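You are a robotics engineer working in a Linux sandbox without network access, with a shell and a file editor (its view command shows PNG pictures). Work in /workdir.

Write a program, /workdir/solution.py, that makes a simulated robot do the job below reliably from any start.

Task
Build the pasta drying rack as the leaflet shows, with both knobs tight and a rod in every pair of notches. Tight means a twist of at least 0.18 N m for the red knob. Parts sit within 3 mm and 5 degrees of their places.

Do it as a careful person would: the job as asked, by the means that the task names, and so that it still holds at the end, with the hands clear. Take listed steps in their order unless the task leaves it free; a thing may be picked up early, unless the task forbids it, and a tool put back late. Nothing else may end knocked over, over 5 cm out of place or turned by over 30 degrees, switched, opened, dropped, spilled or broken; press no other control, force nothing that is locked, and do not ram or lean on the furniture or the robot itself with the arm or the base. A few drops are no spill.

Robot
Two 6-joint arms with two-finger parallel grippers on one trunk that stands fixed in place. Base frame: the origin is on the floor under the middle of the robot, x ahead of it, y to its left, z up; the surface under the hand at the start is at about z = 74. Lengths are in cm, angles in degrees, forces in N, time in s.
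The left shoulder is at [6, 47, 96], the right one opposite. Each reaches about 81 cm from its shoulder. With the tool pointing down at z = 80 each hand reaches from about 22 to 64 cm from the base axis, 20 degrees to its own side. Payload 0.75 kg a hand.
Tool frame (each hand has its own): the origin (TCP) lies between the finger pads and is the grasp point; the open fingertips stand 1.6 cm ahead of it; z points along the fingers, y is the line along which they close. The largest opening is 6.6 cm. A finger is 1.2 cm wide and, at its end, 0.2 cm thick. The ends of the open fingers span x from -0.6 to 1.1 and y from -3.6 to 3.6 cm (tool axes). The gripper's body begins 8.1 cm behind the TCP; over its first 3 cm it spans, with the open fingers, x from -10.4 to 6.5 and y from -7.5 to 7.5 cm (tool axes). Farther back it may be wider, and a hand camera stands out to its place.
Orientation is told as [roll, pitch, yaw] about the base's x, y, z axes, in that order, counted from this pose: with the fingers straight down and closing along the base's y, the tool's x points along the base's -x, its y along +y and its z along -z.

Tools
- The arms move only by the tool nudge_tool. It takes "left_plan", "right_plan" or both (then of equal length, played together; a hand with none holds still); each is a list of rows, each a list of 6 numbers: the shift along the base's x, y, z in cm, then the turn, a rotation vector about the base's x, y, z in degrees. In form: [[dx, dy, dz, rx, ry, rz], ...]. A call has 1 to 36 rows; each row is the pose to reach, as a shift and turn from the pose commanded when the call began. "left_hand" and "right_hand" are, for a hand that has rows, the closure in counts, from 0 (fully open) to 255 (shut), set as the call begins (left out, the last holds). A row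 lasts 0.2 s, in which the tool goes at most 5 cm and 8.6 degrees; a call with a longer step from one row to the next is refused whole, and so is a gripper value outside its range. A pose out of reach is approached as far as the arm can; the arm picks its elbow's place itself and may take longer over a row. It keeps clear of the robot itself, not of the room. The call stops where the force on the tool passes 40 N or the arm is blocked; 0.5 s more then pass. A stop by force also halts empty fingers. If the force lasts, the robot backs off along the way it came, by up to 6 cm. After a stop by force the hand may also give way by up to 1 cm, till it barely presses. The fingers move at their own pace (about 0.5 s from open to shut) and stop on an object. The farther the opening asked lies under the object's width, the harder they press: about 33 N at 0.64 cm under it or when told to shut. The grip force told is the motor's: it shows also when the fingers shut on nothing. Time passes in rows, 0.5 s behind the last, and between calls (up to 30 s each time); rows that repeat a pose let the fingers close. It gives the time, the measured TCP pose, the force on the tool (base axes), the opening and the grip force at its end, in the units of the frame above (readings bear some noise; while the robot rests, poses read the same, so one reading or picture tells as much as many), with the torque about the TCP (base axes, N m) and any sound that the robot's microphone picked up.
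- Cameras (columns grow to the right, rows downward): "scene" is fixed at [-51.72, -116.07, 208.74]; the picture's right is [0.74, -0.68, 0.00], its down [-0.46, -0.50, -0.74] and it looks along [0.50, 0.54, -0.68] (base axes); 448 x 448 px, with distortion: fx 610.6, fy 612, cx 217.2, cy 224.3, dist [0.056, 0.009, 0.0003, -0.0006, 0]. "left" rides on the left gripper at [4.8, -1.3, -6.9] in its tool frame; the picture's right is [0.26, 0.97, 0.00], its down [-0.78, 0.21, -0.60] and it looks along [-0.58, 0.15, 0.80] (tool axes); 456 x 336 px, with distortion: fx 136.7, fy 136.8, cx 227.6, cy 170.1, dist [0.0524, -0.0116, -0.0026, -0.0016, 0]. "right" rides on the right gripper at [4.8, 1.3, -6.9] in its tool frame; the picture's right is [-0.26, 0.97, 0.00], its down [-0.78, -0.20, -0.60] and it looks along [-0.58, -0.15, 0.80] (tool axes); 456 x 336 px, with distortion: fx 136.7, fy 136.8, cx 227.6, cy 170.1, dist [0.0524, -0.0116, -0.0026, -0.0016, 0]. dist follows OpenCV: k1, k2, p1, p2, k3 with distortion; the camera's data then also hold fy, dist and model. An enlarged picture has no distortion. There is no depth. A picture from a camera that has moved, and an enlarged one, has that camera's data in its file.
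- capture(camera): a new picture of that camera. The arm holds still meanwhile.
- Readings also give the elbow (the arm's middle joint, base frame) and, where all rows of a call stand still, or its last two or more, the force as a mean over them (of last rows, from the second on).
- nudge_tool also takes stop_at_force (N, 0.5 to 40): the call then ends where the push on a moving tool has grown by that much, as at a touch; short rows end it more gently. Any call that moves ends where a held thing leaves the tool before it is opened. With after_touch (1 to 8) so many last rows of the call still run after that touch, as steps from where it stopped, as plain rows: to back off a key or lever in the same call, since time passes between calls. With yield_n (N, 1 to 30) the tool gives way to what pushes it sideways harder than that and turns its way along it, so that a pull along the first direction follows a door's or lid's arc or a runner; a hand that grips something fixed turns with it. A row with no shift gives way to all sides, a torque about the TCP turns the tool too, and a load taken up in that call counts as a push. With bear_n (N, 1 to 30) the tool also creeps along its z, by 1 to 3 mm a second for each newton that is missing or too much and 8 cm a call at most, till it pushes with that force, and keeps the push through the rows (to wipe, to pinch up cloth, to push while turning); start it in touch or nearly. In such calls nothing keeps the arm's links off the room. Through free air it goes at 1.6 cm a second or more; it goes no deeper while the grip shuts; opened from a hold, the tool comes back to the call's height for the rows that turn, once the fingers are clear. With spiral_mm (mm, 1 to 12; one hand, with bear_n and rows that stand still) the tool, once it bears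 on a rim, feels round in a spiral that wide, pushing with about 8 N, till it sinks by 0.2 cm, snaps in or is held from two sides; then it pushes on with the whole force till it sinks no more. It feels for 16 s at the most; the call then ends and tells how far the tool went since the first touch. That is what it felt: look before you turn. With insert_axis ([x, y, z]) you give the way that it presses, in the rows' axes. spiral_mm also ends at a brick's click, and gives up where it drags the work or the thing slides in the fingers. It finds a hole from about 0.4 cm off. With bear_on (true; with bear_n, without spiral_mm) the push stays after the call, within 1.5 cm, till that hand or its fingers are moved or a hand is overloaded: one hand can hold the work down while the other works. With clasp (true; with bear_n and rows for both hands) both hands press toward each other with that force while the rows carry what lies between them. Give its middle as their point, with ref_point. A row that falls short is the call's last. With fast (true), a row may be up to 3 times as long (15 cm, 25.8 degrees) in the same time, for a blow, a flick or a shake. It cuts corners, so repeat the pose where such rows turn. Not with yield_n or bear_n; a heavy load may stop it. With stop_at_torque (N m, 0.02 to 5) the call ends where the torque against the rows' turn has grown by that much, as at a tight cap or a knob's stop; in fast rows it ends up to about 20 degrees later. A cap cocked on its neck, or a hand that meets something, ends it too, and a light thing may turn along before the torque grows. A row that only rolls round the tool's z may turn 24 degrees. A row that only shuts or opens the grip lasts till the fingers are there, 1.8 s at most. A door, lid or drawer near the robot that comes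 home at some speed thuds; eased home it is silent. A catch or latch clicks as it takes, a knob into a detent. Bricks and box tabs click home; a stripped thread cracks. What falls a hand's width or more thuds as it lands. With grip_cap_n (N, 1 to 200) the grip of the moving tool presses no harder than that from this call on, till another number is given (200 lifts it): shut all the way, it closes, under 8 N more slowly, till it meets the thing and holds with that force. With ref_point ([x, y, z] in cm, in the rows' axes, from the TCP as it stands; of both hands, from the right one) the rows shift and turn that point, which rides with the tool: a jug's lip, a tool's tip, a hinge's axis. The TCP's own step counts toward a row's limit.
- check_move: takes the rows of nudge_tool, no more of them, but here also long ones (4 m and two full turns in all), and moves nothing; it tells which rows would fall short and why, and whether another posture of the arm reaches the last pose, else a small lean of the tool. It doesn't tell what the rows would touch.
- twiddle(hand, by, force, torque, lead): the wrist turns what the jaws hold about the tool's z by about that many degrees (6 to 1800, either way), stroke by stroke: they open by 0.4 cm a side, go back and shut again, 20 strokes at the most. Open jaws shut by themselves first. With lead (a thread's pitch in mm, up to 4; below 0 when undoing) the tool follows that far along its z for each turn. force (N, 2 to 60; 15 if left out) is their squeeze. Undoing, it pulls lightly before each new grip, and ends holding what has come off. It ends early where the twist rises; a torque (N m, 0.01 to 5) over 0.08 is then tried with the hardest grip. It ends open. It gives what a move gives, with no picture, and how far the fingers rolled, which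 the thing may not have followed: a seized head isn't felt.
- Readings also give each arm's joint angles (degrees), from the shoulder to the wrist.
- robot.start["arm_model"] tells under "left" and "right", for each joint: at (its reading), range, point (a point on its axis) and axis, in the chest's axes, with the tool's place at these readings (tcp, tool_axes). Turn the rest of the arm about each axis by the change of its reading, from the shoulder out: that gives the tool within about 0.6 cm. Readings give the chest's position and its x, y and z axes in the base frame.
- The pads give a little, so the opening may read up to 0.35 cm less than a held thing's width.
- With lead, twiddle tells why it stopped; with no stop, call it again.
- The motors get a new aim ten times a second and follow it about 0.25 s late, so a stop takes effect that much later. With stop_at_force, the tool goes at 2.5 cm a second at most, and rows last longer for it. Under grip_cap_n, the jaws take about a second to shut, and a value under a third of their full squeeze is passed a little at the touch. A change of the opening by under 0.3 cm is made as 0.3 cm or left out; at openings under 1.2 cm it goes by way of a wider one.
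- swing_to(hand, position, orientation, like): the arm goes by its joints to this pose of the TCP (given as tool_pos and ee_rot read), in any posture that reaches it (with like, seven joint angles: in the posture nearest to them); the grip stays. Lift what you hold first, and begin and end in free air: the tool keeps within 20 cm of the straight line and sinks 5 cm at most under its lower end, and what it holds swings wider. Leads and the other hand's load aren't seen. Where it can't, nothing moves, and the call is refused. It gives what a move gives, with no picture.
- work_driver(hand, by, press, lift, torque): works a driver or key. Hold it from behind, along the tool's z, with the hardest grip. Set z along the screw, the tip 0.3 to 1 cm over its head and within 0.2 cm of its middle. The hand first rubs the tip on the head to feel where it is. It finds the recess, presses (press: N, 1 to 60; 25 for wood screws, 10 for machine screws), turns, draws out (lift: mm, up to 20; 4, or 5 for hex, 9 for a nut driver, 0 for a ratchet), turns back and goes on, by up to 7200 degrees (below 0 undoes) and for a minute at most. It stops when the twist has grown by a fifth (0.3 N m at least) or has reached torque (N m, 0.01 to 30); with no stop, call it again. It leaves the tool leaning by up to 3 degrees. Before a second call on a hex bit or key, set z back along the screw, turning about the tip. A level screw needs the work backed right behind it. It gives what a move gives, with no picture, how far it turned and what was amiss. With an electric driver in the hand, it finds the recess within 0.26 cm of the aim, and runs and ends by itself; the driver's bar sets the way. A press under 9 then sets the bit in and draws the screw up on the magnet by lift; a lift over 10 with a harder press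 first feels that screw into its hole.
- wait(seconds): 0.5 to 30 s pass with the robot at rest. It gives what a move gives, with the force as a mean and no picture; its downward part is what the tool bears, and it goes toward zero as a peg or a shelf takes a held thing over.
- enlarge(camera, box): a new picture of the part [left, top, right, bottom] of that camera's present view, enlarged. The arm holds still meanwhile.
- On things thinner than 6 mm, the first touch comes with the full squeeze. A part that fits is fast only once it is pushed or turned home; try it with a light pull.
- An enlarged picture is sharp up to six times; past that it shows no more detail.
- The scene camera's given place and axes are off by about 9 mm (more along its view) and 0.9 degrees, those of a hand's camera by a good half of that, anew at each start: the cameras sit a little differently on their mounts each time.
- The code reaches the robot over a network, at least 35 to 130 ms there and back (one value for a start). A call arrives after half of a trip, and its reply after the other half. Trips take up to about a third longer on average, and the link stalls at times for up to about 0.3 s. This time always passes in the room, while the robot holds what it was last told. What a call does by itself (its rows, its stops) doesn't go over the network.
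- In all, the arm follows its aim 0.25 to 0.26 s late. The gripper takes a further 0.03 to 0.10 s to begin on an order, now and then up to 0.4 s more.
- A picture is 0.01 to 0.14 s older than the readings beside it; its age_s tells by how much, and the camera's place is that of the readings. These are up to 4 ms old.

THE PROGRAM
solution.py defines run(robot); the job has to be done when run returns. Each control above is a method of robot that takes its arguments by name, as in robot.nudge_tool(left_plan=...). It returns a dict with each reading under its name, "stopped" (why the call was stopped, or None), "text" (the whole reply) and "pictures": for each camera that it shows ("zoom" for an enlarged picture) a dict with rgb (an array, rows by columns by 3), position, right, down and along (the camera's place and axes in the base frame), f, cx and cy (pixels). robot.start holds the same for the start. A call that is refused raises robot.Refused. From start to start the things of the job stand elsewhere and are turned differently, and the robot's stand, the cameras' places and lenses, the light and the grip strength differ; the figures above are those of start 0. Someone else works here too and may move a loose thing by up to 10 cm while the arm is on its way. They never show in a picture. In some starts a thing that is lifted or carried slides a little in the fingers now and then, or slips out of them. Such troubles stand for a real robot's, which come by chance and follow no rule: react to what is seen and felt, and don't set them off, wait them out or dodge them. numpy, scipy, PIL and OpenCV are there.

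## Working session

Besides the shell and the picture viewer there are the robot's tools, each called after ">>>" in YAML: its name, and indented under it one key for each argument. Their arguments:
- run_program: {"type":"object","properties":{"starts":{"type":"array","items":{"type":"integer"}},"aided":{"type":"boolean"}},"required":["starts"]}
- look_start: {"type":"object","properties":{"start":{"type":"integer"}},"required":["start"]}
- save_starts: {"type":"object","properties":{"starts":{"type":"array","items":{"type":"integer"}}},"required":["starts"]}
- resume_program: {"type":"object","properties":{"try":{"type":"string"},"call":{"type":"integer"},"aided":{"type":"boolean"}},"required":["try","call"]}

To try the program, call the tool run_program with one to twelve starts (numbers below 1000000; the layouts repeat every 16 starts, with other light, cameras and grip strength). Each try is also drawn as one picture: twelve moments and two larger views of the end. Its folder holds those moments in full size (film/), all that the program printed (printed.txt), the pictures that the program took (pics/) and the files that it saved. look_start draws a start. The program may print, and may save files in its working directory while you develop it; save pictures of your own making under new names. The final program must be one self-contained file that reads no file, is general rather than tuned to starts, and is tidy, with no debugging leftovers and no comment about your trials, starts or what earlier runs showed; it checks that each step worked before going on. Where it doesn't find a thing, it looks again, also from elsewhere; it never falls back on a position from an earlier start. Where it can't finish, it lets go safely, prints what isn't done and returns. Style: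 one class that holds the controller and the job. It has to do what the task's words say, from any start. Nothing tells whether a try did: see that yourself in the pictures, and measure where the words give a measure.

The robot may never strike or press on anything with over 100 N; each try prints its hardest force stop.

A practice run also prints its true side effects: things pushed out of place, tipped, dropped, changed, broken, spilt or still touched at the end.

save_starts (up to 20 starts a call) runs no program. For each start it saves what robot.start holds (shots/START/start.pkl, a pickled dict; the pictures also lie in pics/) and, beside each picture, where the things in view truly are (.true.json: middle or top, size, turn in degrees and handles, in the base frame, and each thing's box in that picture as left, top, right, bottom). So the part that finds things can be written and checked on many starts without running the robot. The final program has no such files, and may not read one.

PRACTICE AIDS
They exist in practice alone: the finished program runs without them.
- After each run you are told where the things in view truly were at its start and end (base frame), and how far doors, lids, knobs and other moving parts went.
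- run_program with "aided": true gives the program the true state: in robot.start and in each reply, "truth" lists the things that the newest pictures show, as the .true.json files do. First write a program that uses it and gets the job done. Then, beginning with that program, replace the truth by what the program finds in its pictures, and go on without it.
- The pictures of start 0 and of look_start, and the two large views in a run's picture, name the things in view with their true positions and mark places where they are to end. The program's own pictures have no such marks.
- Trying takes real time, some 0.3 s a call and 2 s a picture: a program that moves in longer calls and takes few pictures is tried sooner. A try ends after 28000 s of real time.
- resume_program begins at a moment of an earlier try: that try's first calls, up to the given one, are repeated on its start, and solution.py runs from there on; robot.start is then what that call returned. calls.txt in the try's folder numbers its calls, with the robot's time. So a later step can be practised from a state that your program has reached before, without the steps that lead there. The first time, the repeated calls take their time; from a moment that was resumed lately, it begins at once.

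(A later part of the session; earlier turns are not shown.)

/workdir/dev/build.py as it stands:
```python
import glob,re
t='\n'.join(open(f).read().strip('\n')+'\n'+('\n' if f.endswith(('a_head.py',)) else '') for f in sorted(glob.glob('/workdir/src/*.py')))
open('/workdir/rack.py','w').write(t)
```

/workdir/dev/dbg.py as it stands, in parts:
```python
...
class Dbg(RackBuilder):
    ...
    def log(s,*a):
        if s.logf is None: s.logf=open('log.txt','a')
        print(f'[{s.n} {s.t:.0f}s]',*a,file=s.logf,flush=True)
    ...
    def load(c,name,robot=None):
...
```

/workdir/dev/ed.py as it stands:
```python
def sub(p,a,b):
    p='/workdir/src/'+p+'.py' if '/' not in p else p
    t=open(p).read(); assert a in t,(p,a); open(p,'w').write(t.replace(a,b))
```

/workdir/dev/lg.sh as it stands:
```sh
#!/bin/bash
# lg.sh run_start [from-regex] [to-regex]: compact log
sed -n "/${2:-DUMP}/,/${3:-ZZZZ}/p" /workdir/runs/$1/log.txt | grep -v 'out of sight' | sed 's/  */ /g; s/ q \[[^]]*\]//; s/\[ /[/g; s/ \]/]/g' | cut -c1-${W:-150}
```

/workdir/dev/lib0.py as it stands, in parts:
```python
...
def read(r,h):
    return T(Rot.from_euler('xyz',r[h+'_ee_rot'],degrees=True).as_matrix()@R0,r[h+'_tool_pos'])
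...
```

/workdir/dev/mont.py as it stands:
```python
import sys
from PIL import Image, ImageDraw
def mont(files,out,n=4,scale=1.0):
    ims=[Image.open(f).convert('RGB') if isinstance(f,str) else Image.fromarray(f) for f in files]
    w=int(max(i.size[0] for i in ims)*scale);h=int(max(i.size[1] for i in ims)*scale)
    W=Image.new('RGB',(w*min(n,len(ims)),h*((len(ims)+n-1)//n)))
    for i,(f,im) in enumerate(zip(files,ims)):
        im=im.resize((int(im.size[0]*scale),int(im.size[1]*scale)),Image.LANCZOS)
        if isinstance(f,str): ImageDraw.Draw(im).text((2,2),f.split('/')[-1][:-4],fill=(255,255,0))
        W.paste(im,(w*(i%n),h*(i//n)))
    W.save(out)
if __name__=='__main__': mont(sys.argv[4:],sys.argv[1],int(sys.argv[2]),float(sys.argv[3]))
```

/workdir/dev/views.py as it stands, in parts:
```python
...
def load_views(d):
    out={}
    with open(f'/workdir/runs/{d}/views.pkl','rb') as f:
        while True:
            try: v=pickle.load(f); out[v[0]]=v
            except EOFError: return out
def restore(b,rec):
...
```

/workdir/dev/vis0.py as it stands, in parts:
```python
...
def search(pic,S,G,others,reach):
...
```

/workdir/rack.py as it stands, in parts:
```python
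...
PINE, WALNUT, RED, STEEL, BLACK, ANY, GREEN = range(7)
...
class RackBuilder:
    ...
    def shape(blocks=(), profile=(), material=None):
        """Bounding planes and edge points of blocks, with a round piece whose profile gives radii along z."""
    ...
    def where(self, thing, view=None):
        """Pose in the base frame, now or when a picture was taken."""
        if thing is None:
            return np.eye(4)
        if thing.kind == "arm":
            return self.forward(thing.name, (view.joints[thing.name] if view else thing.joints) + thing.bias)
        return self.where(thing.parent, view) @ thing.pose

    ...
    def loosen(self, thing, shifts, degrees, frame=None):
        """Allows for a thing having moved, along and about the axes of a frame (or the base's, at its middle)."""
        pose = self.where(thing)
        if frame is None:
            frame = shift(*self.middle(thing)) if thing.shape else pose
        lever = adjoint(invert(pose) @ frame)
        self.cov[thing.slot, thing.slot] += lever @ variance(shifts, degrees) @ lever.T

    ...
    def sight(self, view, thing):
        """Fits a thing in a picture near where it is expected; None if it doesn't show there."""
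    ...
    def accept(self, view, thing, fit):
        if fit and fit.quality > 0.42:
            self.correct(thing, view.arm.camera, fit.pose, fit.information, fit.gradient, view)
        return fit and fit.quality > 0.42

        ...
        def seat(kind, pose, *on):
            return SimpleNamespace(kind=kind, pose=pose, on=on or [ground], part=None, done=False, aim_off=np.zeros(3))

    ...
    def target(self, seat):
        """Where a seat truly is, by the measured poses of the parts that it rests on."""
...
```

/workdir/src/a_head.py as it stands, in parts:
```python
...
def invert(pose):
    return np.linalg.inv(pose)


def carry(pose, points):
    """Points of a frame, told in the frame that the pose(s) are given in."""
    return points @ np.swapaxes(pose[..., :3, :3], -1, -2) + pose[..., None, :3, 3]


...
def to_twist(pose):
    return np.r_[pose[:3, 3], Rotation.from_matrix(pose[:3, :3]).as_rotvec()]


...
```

```bash
cd /workdir; for s in 54 55 57; do echo == $s; W=200 dev/lg.sh 040_start$s 'FILL tray' 'FILL upright' | grep -E 'GRASP|LOWERED|FILL|SETBACK| v [0-9]+ (tray|base)' | head -24; done; python3 dev/mont.py /tmp/m.png 3 1.0 runs/040_start47/v047.jpg runs/040_start47/v048.jpg runs/040_start49/v041.jpg runs/040_start49/v042.jpg runs/040_start50/v045.jpg runs/040_start50/v046.jpg
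```

```text
== 54
[110 135s] FILL tray
[110 135s] GRASP right tray 1 1
[112 139s] v 42 tray 1 OK q=0.81/0.50 n=328 d [0.24 0.04 -0.13 -0.15 0.09 0.11]
[114 141s] v 43 tray 1 OK q=0.76/0.48 n=236 d [0.04 0.02 -0.06 -0.1 0.11 0.33]
[118 145s] v 44 tray 1 OK q=0.80/0.39 n=58 d [0.03 -0.05 0.16 -0.08 -0.63 -0.46]
[121 149s] v 45 tray 1 OK q=0.87/0.50 n=56 d [0.04 -0.01 0.03 -0.21 -0.14 0.05]
[121 149s] SETBACK RuntimeError('base 1 is not where it was') ['assemble', 'fill', 'fit_part', 'look_at_seat']
[142 174s] v 50 base 1 OK q=0.86/0.52 n=169 d [0.05 -0.07 0.02 -0.02 -0.06 -1.74]
[142 174s] FILL tray
[146 183s] v 56 tray 1 OK q=0.84/0.50 n=54 d [0.05 -0.01 -0.1 -0.27 -2.25 0.24]
[146 183s] SETBACK RuntimeError('base 1 is not where it was') ['assemble', 'fill', 'fit_part', 'look_at_seat']
[167 208s] v 61 base 1 OK q=0.85/0.52 n=171 d [0.08 -0.01 0.01 -0.02 -0.05 0.05]
[170 217s] v 67 tray 1 OK q=0.68/0.01 n=58 d [-0.01 -0.02 -0.07 -0.31 -1.03 0.08]
[175 222s] v 68 tray 1 OK q=0.87/0.50 n=290 d [-0.03 -0.53 -0.11 0.1 -0.18 -0.98]
[175 222s] FILL tray
[175 222s] GRASP right tray 1 4
[177 224s] v 69 tray 1 OK q=0.87/0.51 n=317 d [-0.01 -0.01 -0.06 0.03 -0.14 -0.04]
[179 225s] v 70 tray 1 OK q=0.87/0.51 n=239 d [-0.03 0. 0.02 -0.08 0.08 0.02]
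[183 230s] v 71 tray 1 OK q=0.86/0.50 n=66 d [0.05 -0.03 0.04 -0.46 0.21 0.17]
[186 236s] v 72 tray 1 OK q=0.85/0.50 n=66 d [0. 0.04 0.11 0.12 0.24 -0.11]
[186 236s] v 72 base 1 OK q=0.86/0.50 n=11 d [-0. 0.01 0. 0. -0. 0.01]
[189 239s] v 73 tray 1 OK q=0.86/0.50 n=66 d [-0. 0.02 0.06 -0. 0.3 -0.06]
[189 239s] v 73 base 1 OK q=0.87/0.50 n=45 d [-0. -0. -0. -0. 0.01 -0.06]
[195 245s] LOWERED tray False [0.21 0.04 0.49 0.08 -0.71 0.11] radial [-0.09 -0.19]
== 55
[72 97s] FILL tray
[72 97s] GRASP right tray 1 5
[74 104s] v 28 tray 1 OK q=0.87/0.59 n=352 d [-0.08 0.07 -0.09 -0.03 -0.35 -0.07]
[76 105s] v 29 tray 1 OK q=0.86/0.61 n=337 d [-0. -0.02 -0.04 -0.14 -0.45 0.]
[80 110s] v 30 tray 1 OK q=0.87/0.50 n=126 d [0.09 -0.01 -0.13 0.81 -0.68 0.35]
[84 121s] v 31 tray 1 OK q=0.87/0.50 n=122 d [-0.11 -0.03 0.02 -0.29 0.87 0.15]
[84 121s] v 31 base 1 OK q=0.87/0.50 n=35 d [0.09 -0.03 0.03 0. 0.01 -0.05]
[86 122s] v 32 tray 1 OK q=0.82/0.50 n=122 d [0.01 -0.02 0.08 0.2 -0.19 -0.15]
[86 122s] v 32 base 1 OK q=0.86/0.20 n=48 d [-0. -0.02 0.03 -0. 0.06 0.11]
[90 127s] LOWERED tray False [0.01 -0.08 0.3 0.11 -0.56 0.07] radial [-0.07 0.04]
[93 129s] v 33 tray 1 OK q=0.81/0.50 n=122 d [0.04 -0.01 0.02 0.02 -0.38 -0.06]
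[93 129s] v 33 base 1 OK q=0.81/0.50 n=46 d [0.01 0.03 0.02 0.02 0.05 -0.06]
[96 132s] v 34 tray 1 OK q=0.81/0.50 n=122 d [0.01 -0. 0.03 0.11 -0.2 -0.08]
[96 132s] v 34 base 1 OK q=0.87/0.50 n=48 d [0.06 -0.02 0.02 0.01 0.04 0.02]
[100 136s] LOWERED tray True [-0.23 -0.09 0.01 -0.2 -0.07 0.45] radial [0.08 0.24]
[103 139s] v 35 base 1 OK q=0.59/0.21 n=135 d [-0.04 -0.14 -0.02 -0.1 0.02 0.43]
[103 139s] v 35 tray 1 OK q=0.46/0.15 n=207 d [-0.05 0.26 0.01 0.58 -0.11 0.71]
[103 139s] v 35 tray 1 OK q=0.56/0.15 n=233 d [0.01 0. 0.03 0.32 0.01 0.08]
[103 139s] FILLED tray 1 0.33 [-0.22 -0.05 0.01 -0.04 0.78 0.76]
[103 139s] FILL upright
[755 1044s] FILL tray
[755 1044s] SETBACK RuntimeError('tray 1 is out of reach') ['assemble', 'fill', 'fetch', 'best_pick', 'shove', 'mislay']
[776 1070s] v 203 base 1 OK q=0.73/0.50 n=152 d [-0.08 0.06 -0.01 -0.01 0.01 -0.03]
[776 1070s] v 200 base 1 OK q=0.75/0.51 n=111 d [0.03 -0.05 -0.04 -0.03 -0.04 0.08]
== 57
[94 126s] FILL tray
[94 126s] GRASP right tray 1 5
[96 131s] v 35 tray 1 OK q=0.87/0.60 n=349 d [0.02 -0.06 -0.16 0.15 0.11 -0.07]
[98 133s] v 36 tray 1 OK q=0.87/0.50 n=206 d [-0.07 -0.04 -0.01 -0.04 0.03 -0.04]
[102 137s] v 37 tray 1 OK q=0.80/0.50 n=122 d [0.04 -0.04 -0.02 -0.15 -0.25 0.01]
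[105 146s] v 38 tray 1 OK q=0.85/0.50 n=118 d [0.01 -0.06 0.06 -0.15 -0.14 -0.02]
[105 146s] v 38 base 1 OK q=0.86/0.32 n=63 d [-0.02 -0.01 0.01 -0.03 0.02 0.11]
[108 148s] v 39 tray 1 OK q=0.78/0.50 n=46 d [-0.01 -0. 0.01 0.08 0.03 0.]
[108 148s] v 39 base 1 OK q=0.86/0.38 n=77 d [0.03 0.03 0. -0.04 0.02 0.1]
[112 153s] LOWERED tray False [0.08 0.03 0.32 -0.12 -0.14 -0.02] radial [-0.04 -0.07]
[115 155s] v 40 tray 1 OK q=0.85/0.50 n=114 d [-0.03 -0.02 0.03 -0.04 0.28 -0.]
[115 155s] v 40 base 1 OK q=0.86/0.25 n=60 d [-0. 0.01 0. -0.02 0. -0.03]
[118 157s] v 41 tray 1 OK q=0.83/0.50 n=112 d [0. -0.02 0.03 0.01 -0.07 -0.08]
[118 157s] v 41 base 1 OK q=0.83/0.38 n=109 d [0.03 -0.01 -0. -0.02 -0. -0.16]
[122 162s] LOWERED tray False [-0.15 -0.1 0.39 0.06 -0.35 0.83] radial [0.06 0.17]
[125 164s] v 42 tray 1 OK q=0.84/0.50 n=113 d [0.01 -0.01 0.01 -0.01 -0.04 0.02]
[125 164s] v 42 base 1 OK q=0.83/0.50 n=65 d [-0. 0.01 0. -0.02 0.01 0.09]
[128 166s] v 43 tray 1 OK q=0.82/0.50 n=114 d [0. -0.01 0.01 0.02 -0.04 -0.05]
[128 166s] v 43 base 1 OK q=0.87/0.50 n=81 d [0.16 -0. 0.01 -0.06 0.01 0.07]
[132 170s] LOWERED tray False [0.31 0.21 0.52 0.39 -0.64 0.18] radial [-0.15 -0.35]
[135 173s] v 44 tray 1 OK q=0.86/0.50 n=114 d [0.02 -0.01 -0. -0.07 -0.14 0.06]
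[135 173s] v 44 base 1 OK q=0.87/0.50 n=60 d [0. -0. 0.01 -0.03 0.01 0.01]
[138 175s] v 45 tray 1 OK q=0.85/0.50 n=114 d [0. -0.01 0. -0.03 -0.01 -0.01]
[138 175s] v 45 base 1 OK q=0.86/0.50 n=99 d [0.01 0. 0. -0.03 0.02 -0.09]
```

View /tmp/m.png

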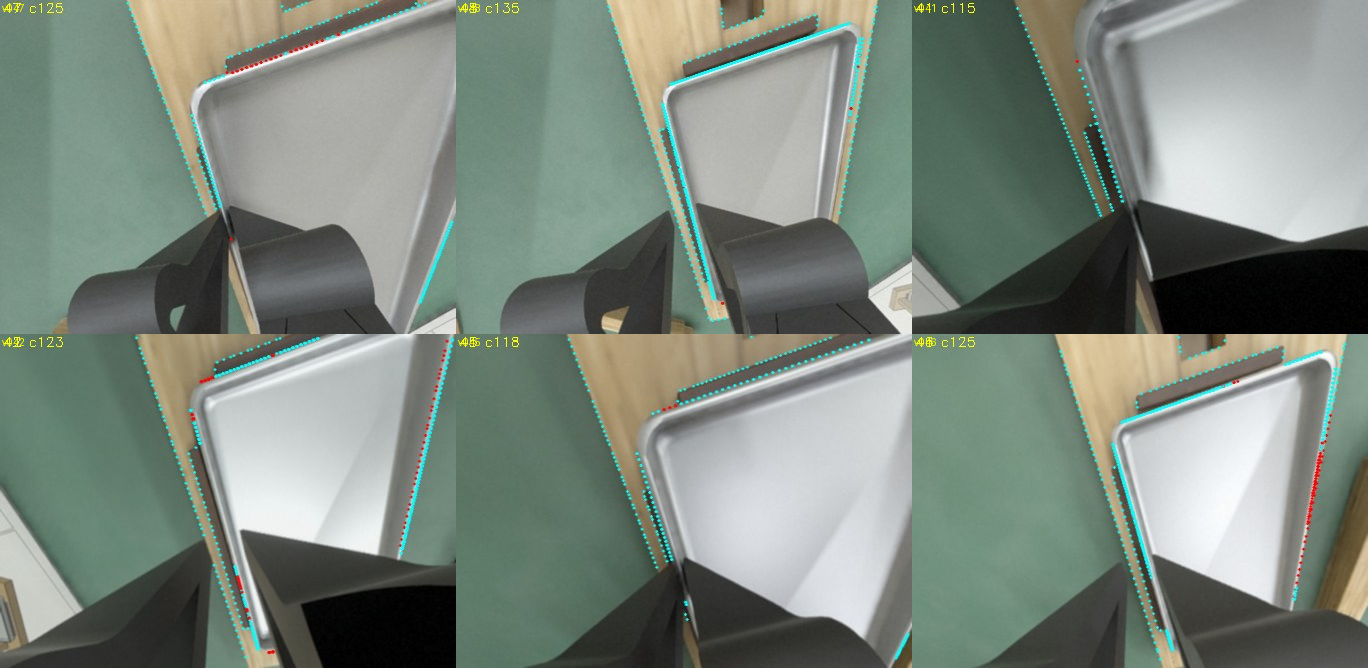

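```bash
cd /workdir; W=170 dev/lg.sh 040_start57 'FILL tray' | grep -E 'GRASP|LOWERED|FILL|SETBACK|INSPECT|seat|tray' | sed -n '24,62p'; echo; W=200 dev/lg.sh 040_start47 'SLIDE' 'SLID ' | head -5;  grep -h -A22 'GRASP.*base' runs/040_start47/log.txt runs/040_start52/log.txt | grep drive | sed 's/  */ /g' | cut -c1-200 | head -24
```

```text
[172 222s] INSPECTED 0 lost []
[172 222s] rating tray 1 0.69 [42.57 -19.19 77.5]
[172 222s] tray 1 [42.57 -19.19 77.5] 101.3 on None
[172 222s] GRASP right tray 1 4
[174 227s] v 59 tray 1 OK q=0.72/0.49 n=284 d [-0.01 -0.1 -0. 0.11 -0.34 0.19]
[176 228s] v 60 tray 1 BAD q=0.35/0.28 n=194 d [0.01 -0.01 0. -0. -0. -0.03]
[176 228s] SETBACK RuntimeError('tray 1 is not where it was') ['assemble', 'prepare_site', 'park', 'pick', 'close_on', 'mislay']
[197 254s] tray 1 LOST [42.66 -19.19 77.52] 101.5 on None
[197 254s] FILL tray
[197 254s] SETBACK RuntimeError('no loose tray is in sight') ['assemble', 'fill']
[219 284s] tray 1 LOST [42.66 -19.19 77.52] 101.5 on None
[219 284s] FILL tray
[219 284s] SETBACK RuntimeError('no loose tray is in sight') ['assemble', 'fill']
[241 314s] tray 1 LOST [42.66 -19.19 77.52] 101.5 on None
[241 314s] FILL tray
[241 314s] SETBACK RuntimeError('no loose tray is in sight') ['assemble', 'fill']
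[263 345s] tray 1 LOST [42.66 -19.19 77.52] 101.5 on None
[263 345s] FILL tray
[263 345s] SETBACK RuntimeError('no loose tray is in sight') ['assemble', 'fill']
[285 375s] tray 1 LOST [42.66 -19.19 77.52] 101.5 on None
[285 375s] FILL tray
[285 375s] SETBACK RuntimeError('no loose tray is in sight') ['assemble', 'fill']
[307 405s] tray 1 LOST [42.66 -19.19 77.52] 101.5 on None
[307 405s] FILL tray
[307 405s] SETBACK RuntimeError('no loose tray is in sight') ['assemble', 'fill']

[54 70s] SLIDE [44. -16. 74. 0. 0. -49.55]
[54 70s] GRASP right base 1 10
[55 74s] drive right 32 3.9s at [43.44 -13.91 84.51] miss [0.21 -0.3 -0.42 -0.37 -0.05 -0.26] F [-6.5, -5.3, 0.5] o 2.77
[56 75s] drive right 1 0.8s at [43.62 -14.13 84.52] miss [-0. -0.05 -0. -0.01 -0.01 0.02] F [-0.8, 0.2, -0.5] o 2.77
[56 75s] settled True [0.02 -0.07 -0.42 0.39 0.45 0.02]
[55 74s] drive right 32 3.9s at [ 43.44 -13.91 84.51] miss [ 0.21 -0.3 -0.42 -0.37 -0.05 -0.26] q [-0.3 0.41 0.13 -0.34 -0.33 0.09] F [-6.5, -5.3, 0.5] o 2.77
[56 75s] drive right 1 0.8s at [ 43.62 -14.13 84.52] miss [-0. -0.05 -0. -0.01 -0.01 0.02] q [-0.04 -0.06 0.11 -0.01 -0.05 -0.05] F [-0.8, 0.2, -0.5] o 2.77
[58 76s] drive right 3 1.3s at [ 43.73 -14.43 80.55] miss [-0.08 0.18 0.05 -0.15 0.31 0.12] q [ 0.18 0.25 -0.6 0.1 0.68 0.01] F [1.4, 1.3, 3.1] o 2.77
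[60 78s] drive right 2 1.8s at [ 43.61 -14.49 78.1 ] miss [ 0.05 0.2 -0. 0.38 -0.28 0.14] q [ 0.09 0.01 -0.02 0.12 -0.46 -0.11] F [-4.2, -4.3, 5.9] o 2.75
[62 81s] drive right 3 1.4s at [ 42.01 -16.41 78.1 ] miss [-0.14 -0.72 -0. -0.81 0.68 -0.68] q [-0.49 -0.31 0.6 -0.23 0.76 0.34] F [8.7, 9.0, -2.1] o 0.59
[64 82s] drive right 3 1.6s at [ 40.14 -19.05 78.1 ] miss [ 0.01 -0.85 0. -0.73 0.78 -0.91] q [-0.83 -0.22 0.43 -0.1 0.86 0.15] F [7.8, 8.1, -3.1] o 0.59
[66 84s] drive right 1 1.2s at [ 40.09 -19.27 78.09] miss [ 0.11 -0.69 0.01 -0.59 0.39 -1.44] q [-0.69 -0.16 0.3 -0.3 0.54 0.94] F [3.0, 5.3, -3.1] o 0.57
[68 85s] drive right 1 1.0s at [ 40.09 -19.29 78.1 ] miss [-0. 0.01 -0.01 -0.06 -0.06 -0.05] q [ 0.05 0.02 -0.01 -0.11 -0.01 0.18] F [-2.1, -1.1, 0.4] o 0.57
[70 87s] drive right 5 1.4s at [ 40.22 -19.11 83.85] miss [-0.14 -0.19 0.27 -0.16 0.01 -0.37] q [-0.01 -0.58 0.4 -0.15 0.28 0.44] F [0.4, 0.0, -5.5] o 1.67
[71 90s] drive right 16 3.2s at [ 46.02 -13.36 95.71] miss [ 0.04 0.07 -0.18 0.14 -0. 0.42] q [-0.01 0.15 0.09 0.1 -0.33 -0.44] F [-9.1, -7.8, -2.3] o 6.6
[39 59s] drive right 42 5.4s at [ 38.98 -13.06 84.15] miss [ 0.11 0.11 -0.06 -0.32 0.07 -0.33] q [ 0.07 0.49 -0.75 -0.2 0.54 0.5 ] F [-5.1, -5.6, 1.0] o 2.84
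[41 61s] drive right 3 1.5s at [ 39.27 -12.9 80.54] miss [-0.13 -0.02 0.05 -0.08 0.33 0.36] q [ 0.02 -0.06 0. 0.22 0.35 -0.46] F [0.9, 1.1, 2.9] o 2.84
[43 63s] drive right 2 1.9s at [ 39.15 -12.92 78.1 ] miss [-0.03 -0.05 -0.01 0.3 -0.01 0.11] q [-0.1 -0.21 0.43 0.25 -0.45 -0.36] F [1.3, 0.8, 2.3] o 2.84
[45 65s] drive right 4 1.6s at [ 39.08 -15.79 78.02] miss [ 0.52 -0.86 0.01 -0.42 -0.2 -0.48] q [-1.04 -0.23 0.43 -0.58 -0.05 -0.2 ] F [5.7, 8.9, -3.7] o 0.59
[47 67s] drive right 5 2.0s at [ 39.59 -19.59 78.07] miss [ 0.7 -1.07 -0.03 -0.67 -0.09 -1.43] q [-1.41 0.05 -0.01 -0.79 0.31 0.55] F [5.0, 8.1, -0.5] o 0.59
[49 69s] drive right 4 1.9s at [ 40.45 -23.22 78.07] miss [ 0.6 -1.12 -0.04 -0.55 -0.25 -1.61] q [-1.45 -0.07 0.24 -0.83 -0.08 0.74] F [4.9, 7.3, -2.9] o 0.59
[51 70s] drive right 2 1.3s at [ 40.5 -23.28 78.09] miss [ 0.55 -1.04 -0.06 -0.57 -0.18 -1.79] q [-1.33 -0.01 0.18 -0.8 -0. 1.01] F [2.6, 6.8, -1.2] o 0.58
[53 72s] drive right 1 1.2s at [ 40.51 -23.32 78.09] miss [-0.01 0.04 -0. 0.05 0.03 -0.02] q [ 0.02 0.02 -0.03 0.08 0.01 -0.01] F [-0.5, -1.3, 0.6] o 0.58
[55 74s] drive right 4 1.5s at [ 40.29 -23.34 83.92] miss [ 0.23 -0.01 0.17 0.14 -0.55 -0.17] q [-0.09 -0.17 -0.09 -0.24 -0.27 0.21] F [0.9, -0.2, -4.5] o 1.67
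[56 78s] drive right 16 3.5s at [ 47.94 -19.23 95.63] miss [-0.07 0.11 -0.1 0.04 0.36 0.18] q [ 0.06 0.26 -0.24 0.24 0.26 -0.15] F [-9.0, -4.9, -2.6] o 6.61
```

```bash
cd /workdir; python3 dev/mont.py /tmp/m.png 3 0.9 runs/040_start54/v044.jpg runs/040_start54/v045.jpg runs/040_start54/v072.jpg runs/040_start55/v035.jpg runs/040_start57/v045.jpg runs/040_start57/v046.jpg
```

```text
(no output)
```

View /tmp/m.png

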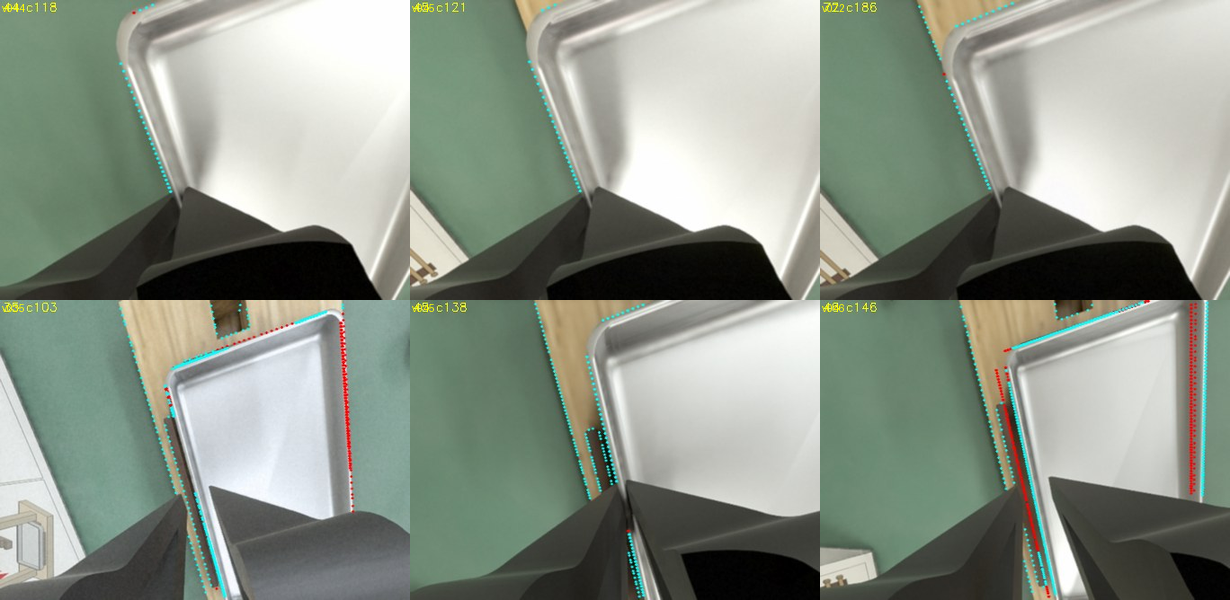

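```bash
cd /workdir/dev; cat > /tmp/e.py <<'EOF'
from views import *
import re,glob
def lastview(d):
    L=open(f'/workdir/runs/{d}/log.txt').read().split('\n')
    out=[]
    for i,l in enumerate(L):
        if 'LOWERED tray True' in l:
            for m in L[i:]:
                g=re.search(r' v (\d+) ',m)
                if g: out.append(int(g.group(1))); break
    return out
for d in sorted(glob.glob('/workdir/runs/040_*')+glob.glob('/workdir/runs/038_*')+glob.glob('/workdir/runs/036_*')):
    d=d.split('/')[-1]
    try: V=load_views(d)
    except Exception: continue
    for vid in lastview(d)[:2]:
        b=Dbg.load(f'/workdir/runs/{d}/f00.pkl'); b.logf=open('/dev/null','w'); b.flush=lambda:None
        v=restore(b,V[vid]); tray=b.parts[1]; seat=b.seats[0]; seat.part=tray
        sides=np.sign((invert(b.where(tray))@b.where(b.right))[:2,3])
        b.loosen(b.base,(0.3,0.3,0.003),(0.03,0.03,1))
        b.loosen(tray,(0.25,0.25,0.12),(1.5,0.8,0.7),b.where(tray))
        r=[]
        for k in range(2):
            ft=b.sight(v,tray); b.accept(v,tray,ft) if k==0 else None
            if k==0: fb=b.sight(v,b.base); b.accept(v,b.base,fb)
        e=to_twist(invert(b.target(seat))@b.where(tray))
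        hs=carry(invert(b.target(seat))@b.where(tray),np.array([(0,-5*sides[1],0),(-9*sides[0],0,0),(0,5*sides[1],0),(9*sides[0],0,0)]))[:,2]
        print(d,vid,'q %.2f/%.2f base %.2f/%.2f'%(ft.quality,ft.weakest,fb.quality,fb.weakest),'off->far',-e[:2]*sides,'h',hs,'yaw %.1f'%np.degrees(e[5]))
EOF
PYTHONPATH=.:$PYTHONPATH python3 /tmp/e.py
```

```text
036_start33 40 q 0.73/0.51 base 0.77/0.54 off->far [ 0.01 -0.02] h [-0.15 -0.1  -0.11 -0.17] yaw -0.3
036_start35 39 q 0.84/0.63 base 0.87/0.55 off->far [-0.09  0.01] h [-0.26 -0.12  0.08 -0.06] yaw -0.0
036_start36 33 q 0.80/0.61 base 0.87/0.55 off->far [0.03 0.02] h [-0.14 -0.17 -0.06 -0.03] yaw -0.1
036_start37 67 q 0.78/0.65 base 0.87/0.55 off->far [-0.05 -0.07] h [-0.09 -0.06 -0.01 -0.04] yaw 0.5
036_start38 47 q 0.77/0.52 base 0.87/0.54 off->far [-0.05 -0.03] h [-0.2  -0.18 -0.02 -0.04] yaw -0.1
036_start39 33 q 0.65/0.42 base 0.74/0.18 off->far [-0.08  0.01] h [-0.06  0.02 -0.16 -0.24] yaw -0.2
038_start41 73 q 0.82/0.57 base 0.86/0.56 off->far [ 0.16 -0.11] h [-0.15 -0.07  0.02 -0.06] yaw 0.0
038_start42 53 q 0.83/0.55 base 0.87/0.52 off->far [ 0.02 -0.05] h [-0.08 -0.02 -0.01 -0.07] yaw 0.2
038_start43 54 q 0.80/0.53 base 0.84/0.53 off->far [ 0.14 -0.04] h [-0.09 -0.07 -0.01 -0.03] yaw -0.2
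038_start44 56 q 0.83/0.16 base 0.87/0.55 off->far [ 0.03 -0.03] h [-0.03  0.05 -0.06 -0.14] yaw -0.3
038_start45 51 q 0.77/0.53 base 0.79/0.56 off->far [ 0.11 -0.07] h [-0.09 -0.05 -0.01 -0.06] yaw 0.1
038_start46 34 q 0.83/0.57 base 0.87/0.54 off->far [-0.02  0.02] h [-0.15 -0.07 -0.21 -0.28] yaw -1.0
040_start47 48 q 0.83/0.59 base 0.83/0.54 off->far [ 0.06 -0.01] h [ 0.   -0.05 -0.18 -0.12] yaw -0.4
040_start48 39 q 0.83/0.61 base 0.86/0.56 off->far [0.02 0.02] h [-0.18 -0.2  -0.02  0.  ] yaw 1.0
040_start49 42 q 0.81/0.63 base 0.87/0.51 off->far [-0.12  0.24] h [ 0.29 -0.03 -0.15  0.17] yaw 0.2
040_start50 46 q 0.74/0.53 base 0.70/0.43 off->far [0.1  0.09] h [0.18 0.12 0.03 0.09] yaw 0.9
040_start51 46 q 0.84/0.50 base 0.87/0.54 off->far [-0.01 -0.01] h [ 0.01  0.11 -0.05 -0.15] yaw -0.4
040_start52 33 q 0.74/0.40 base 0.82/0.55 off->far [0.21 0.07] h [ 0.08  0.03 -0.31 -0.26] yaw -0.8
040_start53 39 q 0.79/0.64 base 0.81/0.56 off->far [0.07 0.08] h [-0.09  0.   -0.05 -0.14] yaw -0.4
040_start54 112 q 0.71/0.40 base 0.87/0.50 off->far [-0.23  0.58] h [0.44 0.11 0.15 0.48] yaw -1.3
040_start55 35 q 0.68/0.18 base 0.69/0.28 off->far [-0.05  0.33] h [ 0.09  0.02 -0.13 -0.07] yaw 0.6
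040_start56 50 q 0.82/0.50 base 0.86/0.53 off->far [-0.01 -0.02] h [-0.12  0.   -0.09 -0.21] yaw -0.3
040_start57 46 q 0.83/0.53 base 0.83/0.51 off->far [0.11 0.59] h [0.21 0.03 0.04 0.23] yaw 0.3
040_start58 35 q 0.83/0.65 base 0.87/0.56 off->far [-0.01  0.12] h [ 0.   -0.09 -0.3  -0.21] yaw -0.4
```

```bash
cd /workdir; W=170 dev/lg.sh 040_start57 'LOWERED tray True' 'not where it was' | grep -v -E 'drive|settled|rod|knob|bearer|upright' | head -30; python3 dev/mont.py /tmp/m.png 2 1.1 runs/040_start57/v057.jpg runs/040_start57/v058.jpg runs/040_start57/v059.jpg runs/040_start57/v060.jpg
```

```text
[143 180s] LOWERED tray True [-0.47 -0.07 0.1 0.01 0.3 0.54] radial [0.33 0.34]
[146 183s] v 46 base 1 OK q=0.56/0.04 n=112 d [-0.03 -0.08 -0.01 0.03 -0. 0.06]
[146 183s] v 46 tray 1 BAD q=0.27/0.09 n=352 d [0.06 0.03 0.08 0.44 0.13 0.34]
[146 183s] v 46 tray 1 OK q=0.80/0.58 n=353 d [0.11 0.59 0.15 1.04 0.69 0.3]
[146 183s] SETBACK RuntimeError('tray 1 seems not to sit') ['assemble', 'fill']
[146 183s] DUMP set146.pkl call 146
[149 190s] v 47 left OK q=0.80/0.54 n=101 d [-0. 0.01 0.01 -0.02 -0. 0.02]
[151 192s] v 48 left OK q=0.71/0.47 n=104 d [-0. 0. 0.01 -0. -0.01 0.02]
[153 194s] v 49 left OK q=0.70/0.39 n=104 d [0. 0. 0.01 -0. -0.01 0.]
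[155 196s] v 50 left OK q=0.64/0.45 n=97 d [0. 0. 0.01 0. 0. 0.02]
[157 200s] v 51 right OK q=0.80/0.53 n=101 d [-0. 0. 0. 0. -0.06 0.01]
[159 201s] v 52 right OK q=0.80/0.53 n=97 d [-0. -0. 0. 0.02 -0.07 -0.04]
[161 204s] v 53 right OK q=0.80/0.53 n=98 d [-0. -0. 0. 0. -0.05 0.01]
[163 206s] v 54 right OK q=0.72/0.44 n=101 d [-0. -0. 0. 0.01 -0.06 0.]
[165 208s] v 55 right OK q=0.77/0.52 n=101 d [-0. -0. 0. 0.01 -0.06 0.]
[167 210s] v 56 right OK q=0.76/0.52 n=101 d [-0. -0. 0.01 0.01 -0.06 0.01]
[167 210s] rating base 1 0.67 [43.16 -18.97 75.53]
[167 210s] rating base 1 0.66 [43.33 -19. 75.53]
[167 210s] v 51 base 1 OK q=0.86/0.53 n=157 d [-0.18 0.07 -0.01 0.04 0.06 -0.03]
[167 210s] v 54 base 1 OK q=0.81/0.51 n=205 d [-0.03 0.05 -0.04 0.08 0.05 0.03]
[167 210s] v 53 base 1 OK q=0.82/0.51 n=118 d [-0.02 -0.17 0.04 -0.21 0.02 -0.08]
[167 210s] INSPECT
[170 217s] v 57 base 1 OK q=0.80/0.53 n=207 d [0.12 -0.07 -0.01 0.04 0.02 0.03]
[170 217s] v 57 tray 1 OK q=0.87/0.50 n=78 d [-0.13 -0.02 -0.12 0.25 0.15 -0.24]
[172 222s] v 58 base 1 OK q=0.86/0.55 n=225 d [-0.05 -0.01 -0.04 0.12 -0.02 0.]
[172 222s] v 58 tray 1 OK q=0.81/0.50 n=206 d [0.02 -0.01 -0.1 0.05 -0.14 -0.63]
[172 222s] INSPECTED 0 lost []
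[172 222s] rating tray 1 0.69 [42.57 -19.19 77.5]
[172 222s] right bias [-1.21 -0.1 0.36 2.04 0.3 -1.12] sd [0.11 0.08 0.12 0.06 0.09 0.1] cam [4.03 0.53 -6.26]
[172 222s] left bias [-0.65 0.02 0.11 0.38 -2.07 -0.36] sd [0.09 0.13 0.21 0.08 0.17 0.12] cam [3.83 -1.22 -6.89]
```

View /tmp/m.png

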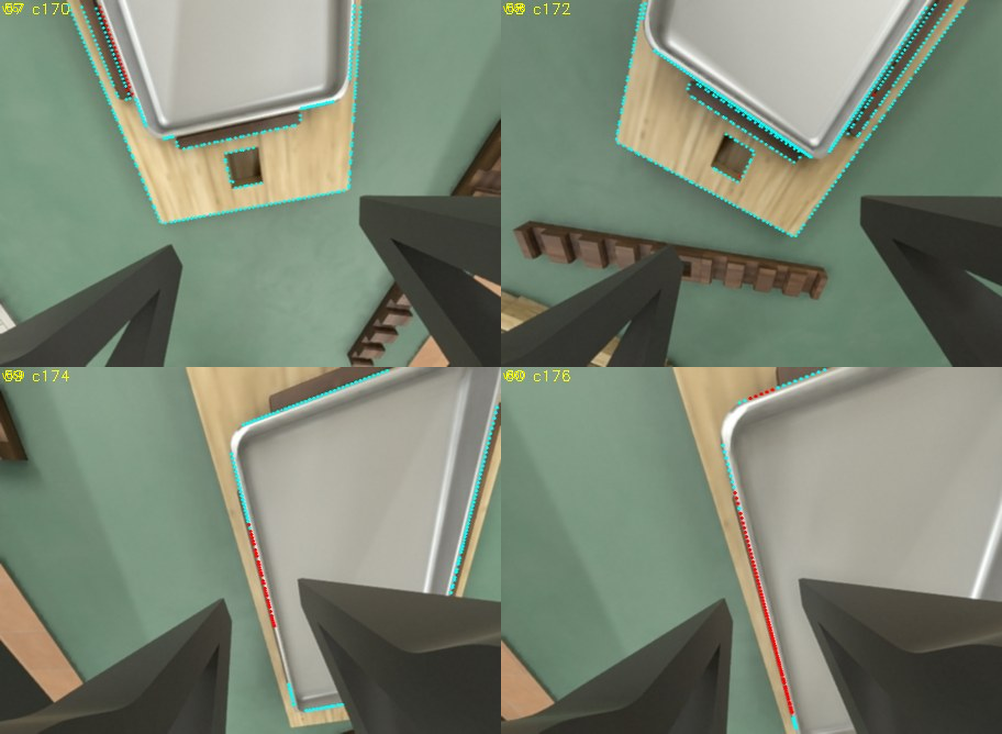

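```bash
cd /workdir/dev; cp ../rack.py /tmp/rack_040.py; python3 - <<'EOF'
from ed import sub
sub('c_vision', '''        border = material[0] != material[1]
''', '''        if STEEL in shape.materials:  # whether a rail or the board shows beside the tray hangs on a hair
            material[np.isin(material, (PINE, WALNUT))] = ANY
        border = material[0] != material[1]
''')
EOF
python3 build.py; PYTHONPATH=.:$PYTHONPATH python3 /tmp/e.py
```

```text
036_start33 40 q 0.85/0.59 base 0.79/0.55 off->far [ 0.   -0.03] h [-0.15 -0.09 -0.09 -0.16] yaw -0.3
036_start35 39 q 0.79/0.50 base 0.86/0.56 off->far [-0.06 -0.07] h [-0.12  0.02 -0.07 -0.21] yaw -0.8
036_start36 33 q 0.85/0.66 base 0.87/0.55 off->far [ 0. -0.] h [-0.29 -0.29  0.02  0.03] yaw -0.2
036_start37 67 q 0.76/0.57 base 0.86/0.55 off->far [-0.04 -0.06] h [-0.05 -0.03 -0.03 -0.05] yaw 0.5
036_start38 47 q 0.79/0.52 base 0.87/0.54 off->far [-0.06 -0.03] h [-0.21 -0.21 -0.03 -0.03] yaw -0.1
036_start39 33 q 0.83/0.60 base 0.74/0.18 off->far [-0.08  0.01] h [-0.05  0.07 -0.12 -0.24] yaw -0.2
038_start41 73 q 0.81/0.64 base 0.86/0.56 off->far [ 0.16 -0.11] h [-0.15 -0.07  0.01 -0.06] yaw 0.0
038_start42 53 q 0.80/0.54 base 0.87/0.52 off->far [ 0.01 -0.07] h [-0.14 -0.06 -0.04 -0.12] yaw 0.2
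038_start43 54 q 0.82/0.53 base 0.84/0.53 off->far [ 0.14 -0.04] h [-0.11 -0.08  0.   -0.03] yaw -0.2
038_start44 56 q 0.85/0.54 base 0.87/0.55 off->far [ 0.01 -0.05] h [-0.13 -0.05 -0.07 -0.14] yaw -0.3
038_start45 51 q 0.82/0.53 base 0.86/0.56 off->far [ 0.02 -0.07] h [-0.02  0.03 -0.01 -0.07] yaw 0.1
038_start46 34 q 0.85/0.59 base 0.87/0.54 off->far [-0.03  0.01] h [-0.16 -0.12 -0.23 -0.26] yaw -1.0
040_start47 48 q 0.85/0.35 base 0.82/0.54 off->far [ 0.06 -0.05] h [-0.15  0.02 -0.1  -0.28] yaw -0.3
040_start48 39 q 0.82/0.62 base 0.86/0.56 off->far [0.01 0.03] h [-0.18 -0.23 -0.1  -0.04] yaw 0.9
040_start49 42 q 0.82/0.62 base 0.87/0.51 off->far [-0.12  0.22] h [ 0.32 -0.02 -0.17  0.17] yaw 0.1
040_start50 46 q 0.83/0.52 base 0.77/0.48 off->far [0.04 0.1 ] h [ 0.24 -0.09 -0.08  0.25] yaw 0.8
040_start51 46 q 0.85/0.50 base 0.87/0.54 off->far [-0.06  0.03] h [-0.21 -0.12  0.01 -0.08] yaw -0.0
040_start52 33 q 0.81/0.65 base 0.77/0.54 off->far [0.19 0.15] h [-0.26 -0.23 -0.04 -0.07] yaw -0.1
040_start53 39 q 0.80/0.65 base 0.81/0.56 off->far [0.05 0.1 ] h [-0.15 -0.07  0.01 -0.07] yaw -0.1
040_start54 112 q 0.75/0.40 base 0.87/0.50 off->far [-0.43  0.64] h [ 0.47 -0.09 -0.06  0.51] yaw -0.8
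040_start55 35 q 0.84/0.63 base 0.72/0.48 off->far [0.01 0.32] h [ 0.16 -0.13 -0.15  0.14] yaw 0.3
040_start56 50 q 0.82/0.52 base 0.86/0.53 off->far [-0.02 -0.03] h [-0.2  -0.16 -0.14 -0.18] yaw -0.3
040_start57 46 q 0.83/0.63 base 0.82/0.50 off->far [0.12 0.59] h [0.22 0.03 0.03 0.22] yaw 0.2
040_start58 35 q 0.82/0.62 base 0.87/0.55 off->far [-0.02  0.17] h [-0.2  -0.23 -0.07 -0.04] yaw 0.1
```

```bash
cd /workdir; W=170 dev/lg.sh 040_start55 'INSPECT' | grep -E 'INSPECT|SETBACK|FILL|GRASP|v [0-9]+ (rod [16]|tray)|seat rod [16]' | head -60
```

```text
[725 999s] INSPECT
[727 1001s] v 182 tray 1 OK q=0.86/0.50 n=70 d [-0.04 0.01 0. -0. 0.03 0.07]
[727 1001s] v 182 rod 6 OK q=0.81/0.50 n=116 d [-0.12 -0.11 0.3 -0.55 0.34 -0.07]
[727 1001s] v 182 rod 1 OK q=0.84/0.50 n=167 d [-0.1 -0.1 0.25 -0.67 0.31 -0.04]
[729 1006s] v 183 tray 1 OK q=0.51/0.42 n=78 d [0.03 -0.07 0. -0.06 -0.03 0.01]
[729 1006s] v 183 rod 6 OK q=0.78/0.50 n=179 d [-0.08 -0.11 0.02 -0.22 0.13 -0.09]
[729 1006s] v 183 rod 1 OK q=0.81/0.50 n=206 d [0.02 -0.04 -0.13 0.01 -0.02 0.01]
[729 1006s] seat rod 6 0.40 own [-0.06 0.1 0.2] base [-0.23 0.12 0.17 0.85 1.15 0.4]
[729 1006s] seat rod 1 0.21 own [-0. 0.1 0.11] base [-0.15 0.06 0.16 0.3 0.69 0.41]
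[729 1006s] INSPECTED 14 lost []
[729 1006s] SETBACK RuntimeError('a part has left its seat') ['assemble']
[750 1032s] INSPECT
[753 1038s] v 194 rod 6 OK q=0.81/0.50 n=113 d [-0.06 -0.04 0.25 -0.49 0.28 -0.01]
[753 1038s] v 194 rod 1 OK q=0.83/0.50 n=164 d [-0.07 -0.04 0.17 -0.43 0.18 -0.02]
[755 1044s] v 195 rod 6 OK q=0.77/0.50 n=165 d [-0.05 -0.02 0.01 -0.18 0.14 -0.05]
[755 1044s] v 195 rod 1 OK q=0.78/0.50 n=204 d [0. -0.01 -0.06 0.18 -0.05 0.]
[755 1044s] seat rod 1 0.30 own [-0.05 0.17 0.15] base [-0.16 0.04 0.2 0.45 0.74 0.62]
[755 1044s] INSPECTED 13 lost []
[755 1044s] FILL tray
[755 1044s] SETBACK RuntimeError('tray 1 is out of reach') ['assemble', 'fill', 'fetch', 'best_pick', 'shove', 'mislay']
[776 1070s] INSPECT
[779 1077s] v 206 rod 1 OK q=0.83/0.50 n=163 d [-0.06 -0.05 0.13 -0.48 0.24 -0.01]
[781 1082s] v 207 rod 1 OK q=0.79/0.50 n=207 d [-0.03 -0.08 -0.06 0.19 -0.08 -0.03]
[781 1082s] seat rod 1 0.38 own [-0.07 0.2 0.19] base [-0.19 0.03 0.23 0.53 0.85 0.67]
[781 1082s] INSPECTED 13 lost ['tray 1']
[781 1082s] FILL tray
[781 1082s] SETBACK RuntimeError('no loose tray is in sight') ['assemble', 'fill']
[802 1109s] INSPECT
[805 1116s] v 218 rod 1 OK q=0.84/0.50 n=172 d [-0.04 -0.04 0.08 -0.39 0.2 -0.01]
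[807 1122s] v 219 rod 1 OK q=0.81/0.50 n=206 d [0.02 -0.06 -0.03 0.07 -0.05 -0.]
[807 1122s] INSPECTED 12 lost ['tray 1']
[807 1122s] FILL tray
[807 1122s] SETBACK RuntimeError('no loose tray is in sight') ['assemble', 'fill']
[828 1149s] INSPECT
[833 1162s] INSPECTED 12 lost ['tray 1']
[833 1162s] FILL tray
[833 1162s] SETBACK RuntimeError('no loose tray is in sight') ['assemble', 'fill']
[854 1189s] INSPECT
[859 1201s] INSPECTED 12 lost ['tray 1']
[859 1201s] FILL tray
[859 1201s] SETBACK RuntimeError('no loose tray is in sight') ['assemble', 'fill']
[880 1228s] INSPECT
[885 1242s] INSPECTED 12 lost ['tray 1']
[885 1242s] FILL tray
[885 1242s] SETBACK RuntimeError('no loose tray is in sight') ['assemble', 'fill']
[906 1269s] INSPECT
[911 1282s] INSPECTED 12 lost ['tray 1']
[911 1282s] FILL tray
[911 1282s] SETBACK RuntimeError('no loose tray is in sight') ['assemble', 'fill']
```

```bash
cd /workdir; for d in runs/036_* runs/037* runs/038_* runs/040_*; do [ -f $d/log.txt ] && python3 - $d <<'EOF'
import sys,re
L=open(sys.argv[1]+'/log.txt').read().split('\n')
best={};f={}
for l in L:
    m=re.search(r'FILLED (\w+) \d (\S+)',l)
    if m: f[m[1]]=max(f.get(m[1],0),float(m[2]))
    m=re.search(r' seat (\w+) \d (\S+)',l)
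    if m: best[m[1]]=max(best.get(m[1],0),float(m[2]))
    if re.search('INSPECTED 1[3-5]',l): break
w=[float(x) for x in re.findall(r'WRUNG (\S+)','\n'.join(L))]
print(sys.argv[1][5:],'fill',' '.join(f'{k[:2]}{v:.2f}' for k,v in f.items()),'| insp',' '.join(f'{k[:2]}{v:.2f}' for k,v in best.items()),'| W',[x for x in w if x>0.08])
EOF
done
```

```text
036_start33 fill tr0.13 up0.21 be0.07 kn0.06 ro0.21 | insp tr0.19 up0.06 be0.15 kn0.09 ro0.23 | W [0.23, 0.29, 0.29]
036_start35 fill tr0.14 up0.05 be0.08 kn0.08 ro0.15 | insp tr0.26 up0.09 be0.19 kn0.02 ro0.17 | W [0.21, 0.23, 0.21, 0.22, 0.17, 0.17, 0.19, 0.17, 0.18, 0.19]
036_start36 fill tr0.17 up0.05 be0.16 kn0.08 ro0.22 | insp tr0.18 up0.06 be0.20 kn0.08 ro0.26 | W [0.33, 0.19, 0.17, 0.19, 0.19, 0.17, 0.16]
036_start37 fill tr0.14 up0.06 be0.04 kn0.06 ro0.12 | insp tr0.22 up0.07 be0.11 kn0.09 ro0.15 | W [0.2, 0.3, 0.24, 0.23, 0.25, 0.26]
036_start38 fill tr0.12 up0.06 be0.04 kn0.06 ro0.16 | insp tr0.30 up0.08 be0.14 kn0.06 ro0.17 | W [0.32, 0.18, 0.17, 0.18, 0.18, 0.16, 0.19]
036_start39 fill tr0.12 up0.04 be0.06 kn0.14 ro0.41 | insp tr0.13 up0.07 be0.11 kn0.14 ro0.35 | W [0.2, 0.21, 0.19, 0.19, 0.2, 0.2, 0.3]
038_start41 fill tr0.20 up0.06 be0.05 kn0.05 ro0.18 | insp tr0.24 up0.12 be0.20 kn0.07 ro0.24 | W [0.31, 0.3]
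038_start42 fill tr0.08 up0.06 be0.03 kn0.14 ro0.13 | insp tr0.21 up0.13 be0.20 kn0.08 ro0.17 | W [0.28, 0.25, 0.3]
038_start43 fill tr0.16 up0.05 be0.05 kn0.08 ro0.16 | insp tr0.33 up0.21 be0.37 kn0.09 ro0.10 | W [0.31, 0.34]
038_start44 fill tr0.08 | insp tr0.17 | W []
038_start45 fill tr0.14 up0.10 be0.04 kn0.07 ro0.16 | insp tr0.24 up0.10 be0.17 kn0.04 ro0.12 | W [0.31, 0.19, 0.21, 0.2, 0.21, 0.2]
038_start46 fill tr0.23 up0.05 be0.06 kn0.06 ro0.39 | insp tr0.27 up0.06 be0.16 kn0.07 ro0.37 | W [0.32, 0.29]
040_start47 fill tr0.13 up0.05 be0.07 kn0.08 ro0.20 | insp tr0.18 up0.08 be0.07 kn0.08 ro0.20 | W [0.25, 0.34, 0.3]
040_start48 fill tr0.21 up0.06 be0.07 kn0.14 ro0.11 | insp tr0.16 up0.09 be0.12 kn0.07 ro0.16 | W [0.28, 0.36, 0.34]
040_start49 fill tr0.29 up0.10 be0.05 kn0.13 ro0.15 | insp tr0.41 up0.06 be0.12 kn0.09 ro0.20 | W [0.31, 0.27, 0.3]
040_start50 fill tr0.25 up0.08 be0.05 kn0.06 ro0.23 | insp tr0.42 up0.15 be0.16 kn0.07 ro0.37 | W [0.24, 0.25, 0.24, 0.31]
040_start51 fill tr0.11 up0.04 be0.04 kn0.06 ro0.12 | insp tr0.19 up0.09 be0.20 kn0.03 ro0.10 | W [0.16, 0.17, 0.18, 0.16, 0.16, 0.17, 0.17, 0.15, 0.16, 0.17, 0.21, 0.2, 0.2, 0.17, 0.21, 0.19, 0.19]
040_start52 fill tr0.28 up0.08 be0.09 kn0.04 ro0.32 | insp tr0.26 up0.07 be0.21 kn0.11 ro0.29 | W [0.31, 0.21, 0.2, 0.18, 0.22, 0.22]
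040_start53 fill tr0.14 up0.06 be0.05 kn0.03 ro0.14 | insp tr0.17 up0.10 be0.15 kn0.05 ro0.14 | W [0.24, 0.24, 0.25, 0.21, 0.21, 0.19, 0.19, 0.21]
040_start54 fill  | insp  | W []
040_start55 fill tr0.33 up0.06 be0.09 kn0.09 ro0.24 | insp up0.09 be0.14 kn0.15 ro0.40 | W [0.22, 0.19, 0.2, 0.22, 0.19, 0.21, 0.31]
040_start56 fill tr0.14 up0.07 be0.07 kn0.07 ro0.20 | insp tr0.11 up0.08 be0.17 kn0.08 ro0.17 | W [0.33, 0.31]
040_start57 fill  | insp  | W []
040_start58 fill tr0.17 up0.05 be0.05 kn0.05 ro0.18 | insp tr0.21 up0.06 be0.19 kn0.05 ro0.15 | W [0.25, 0.27, 0.25, 0.23, 0.21]
```

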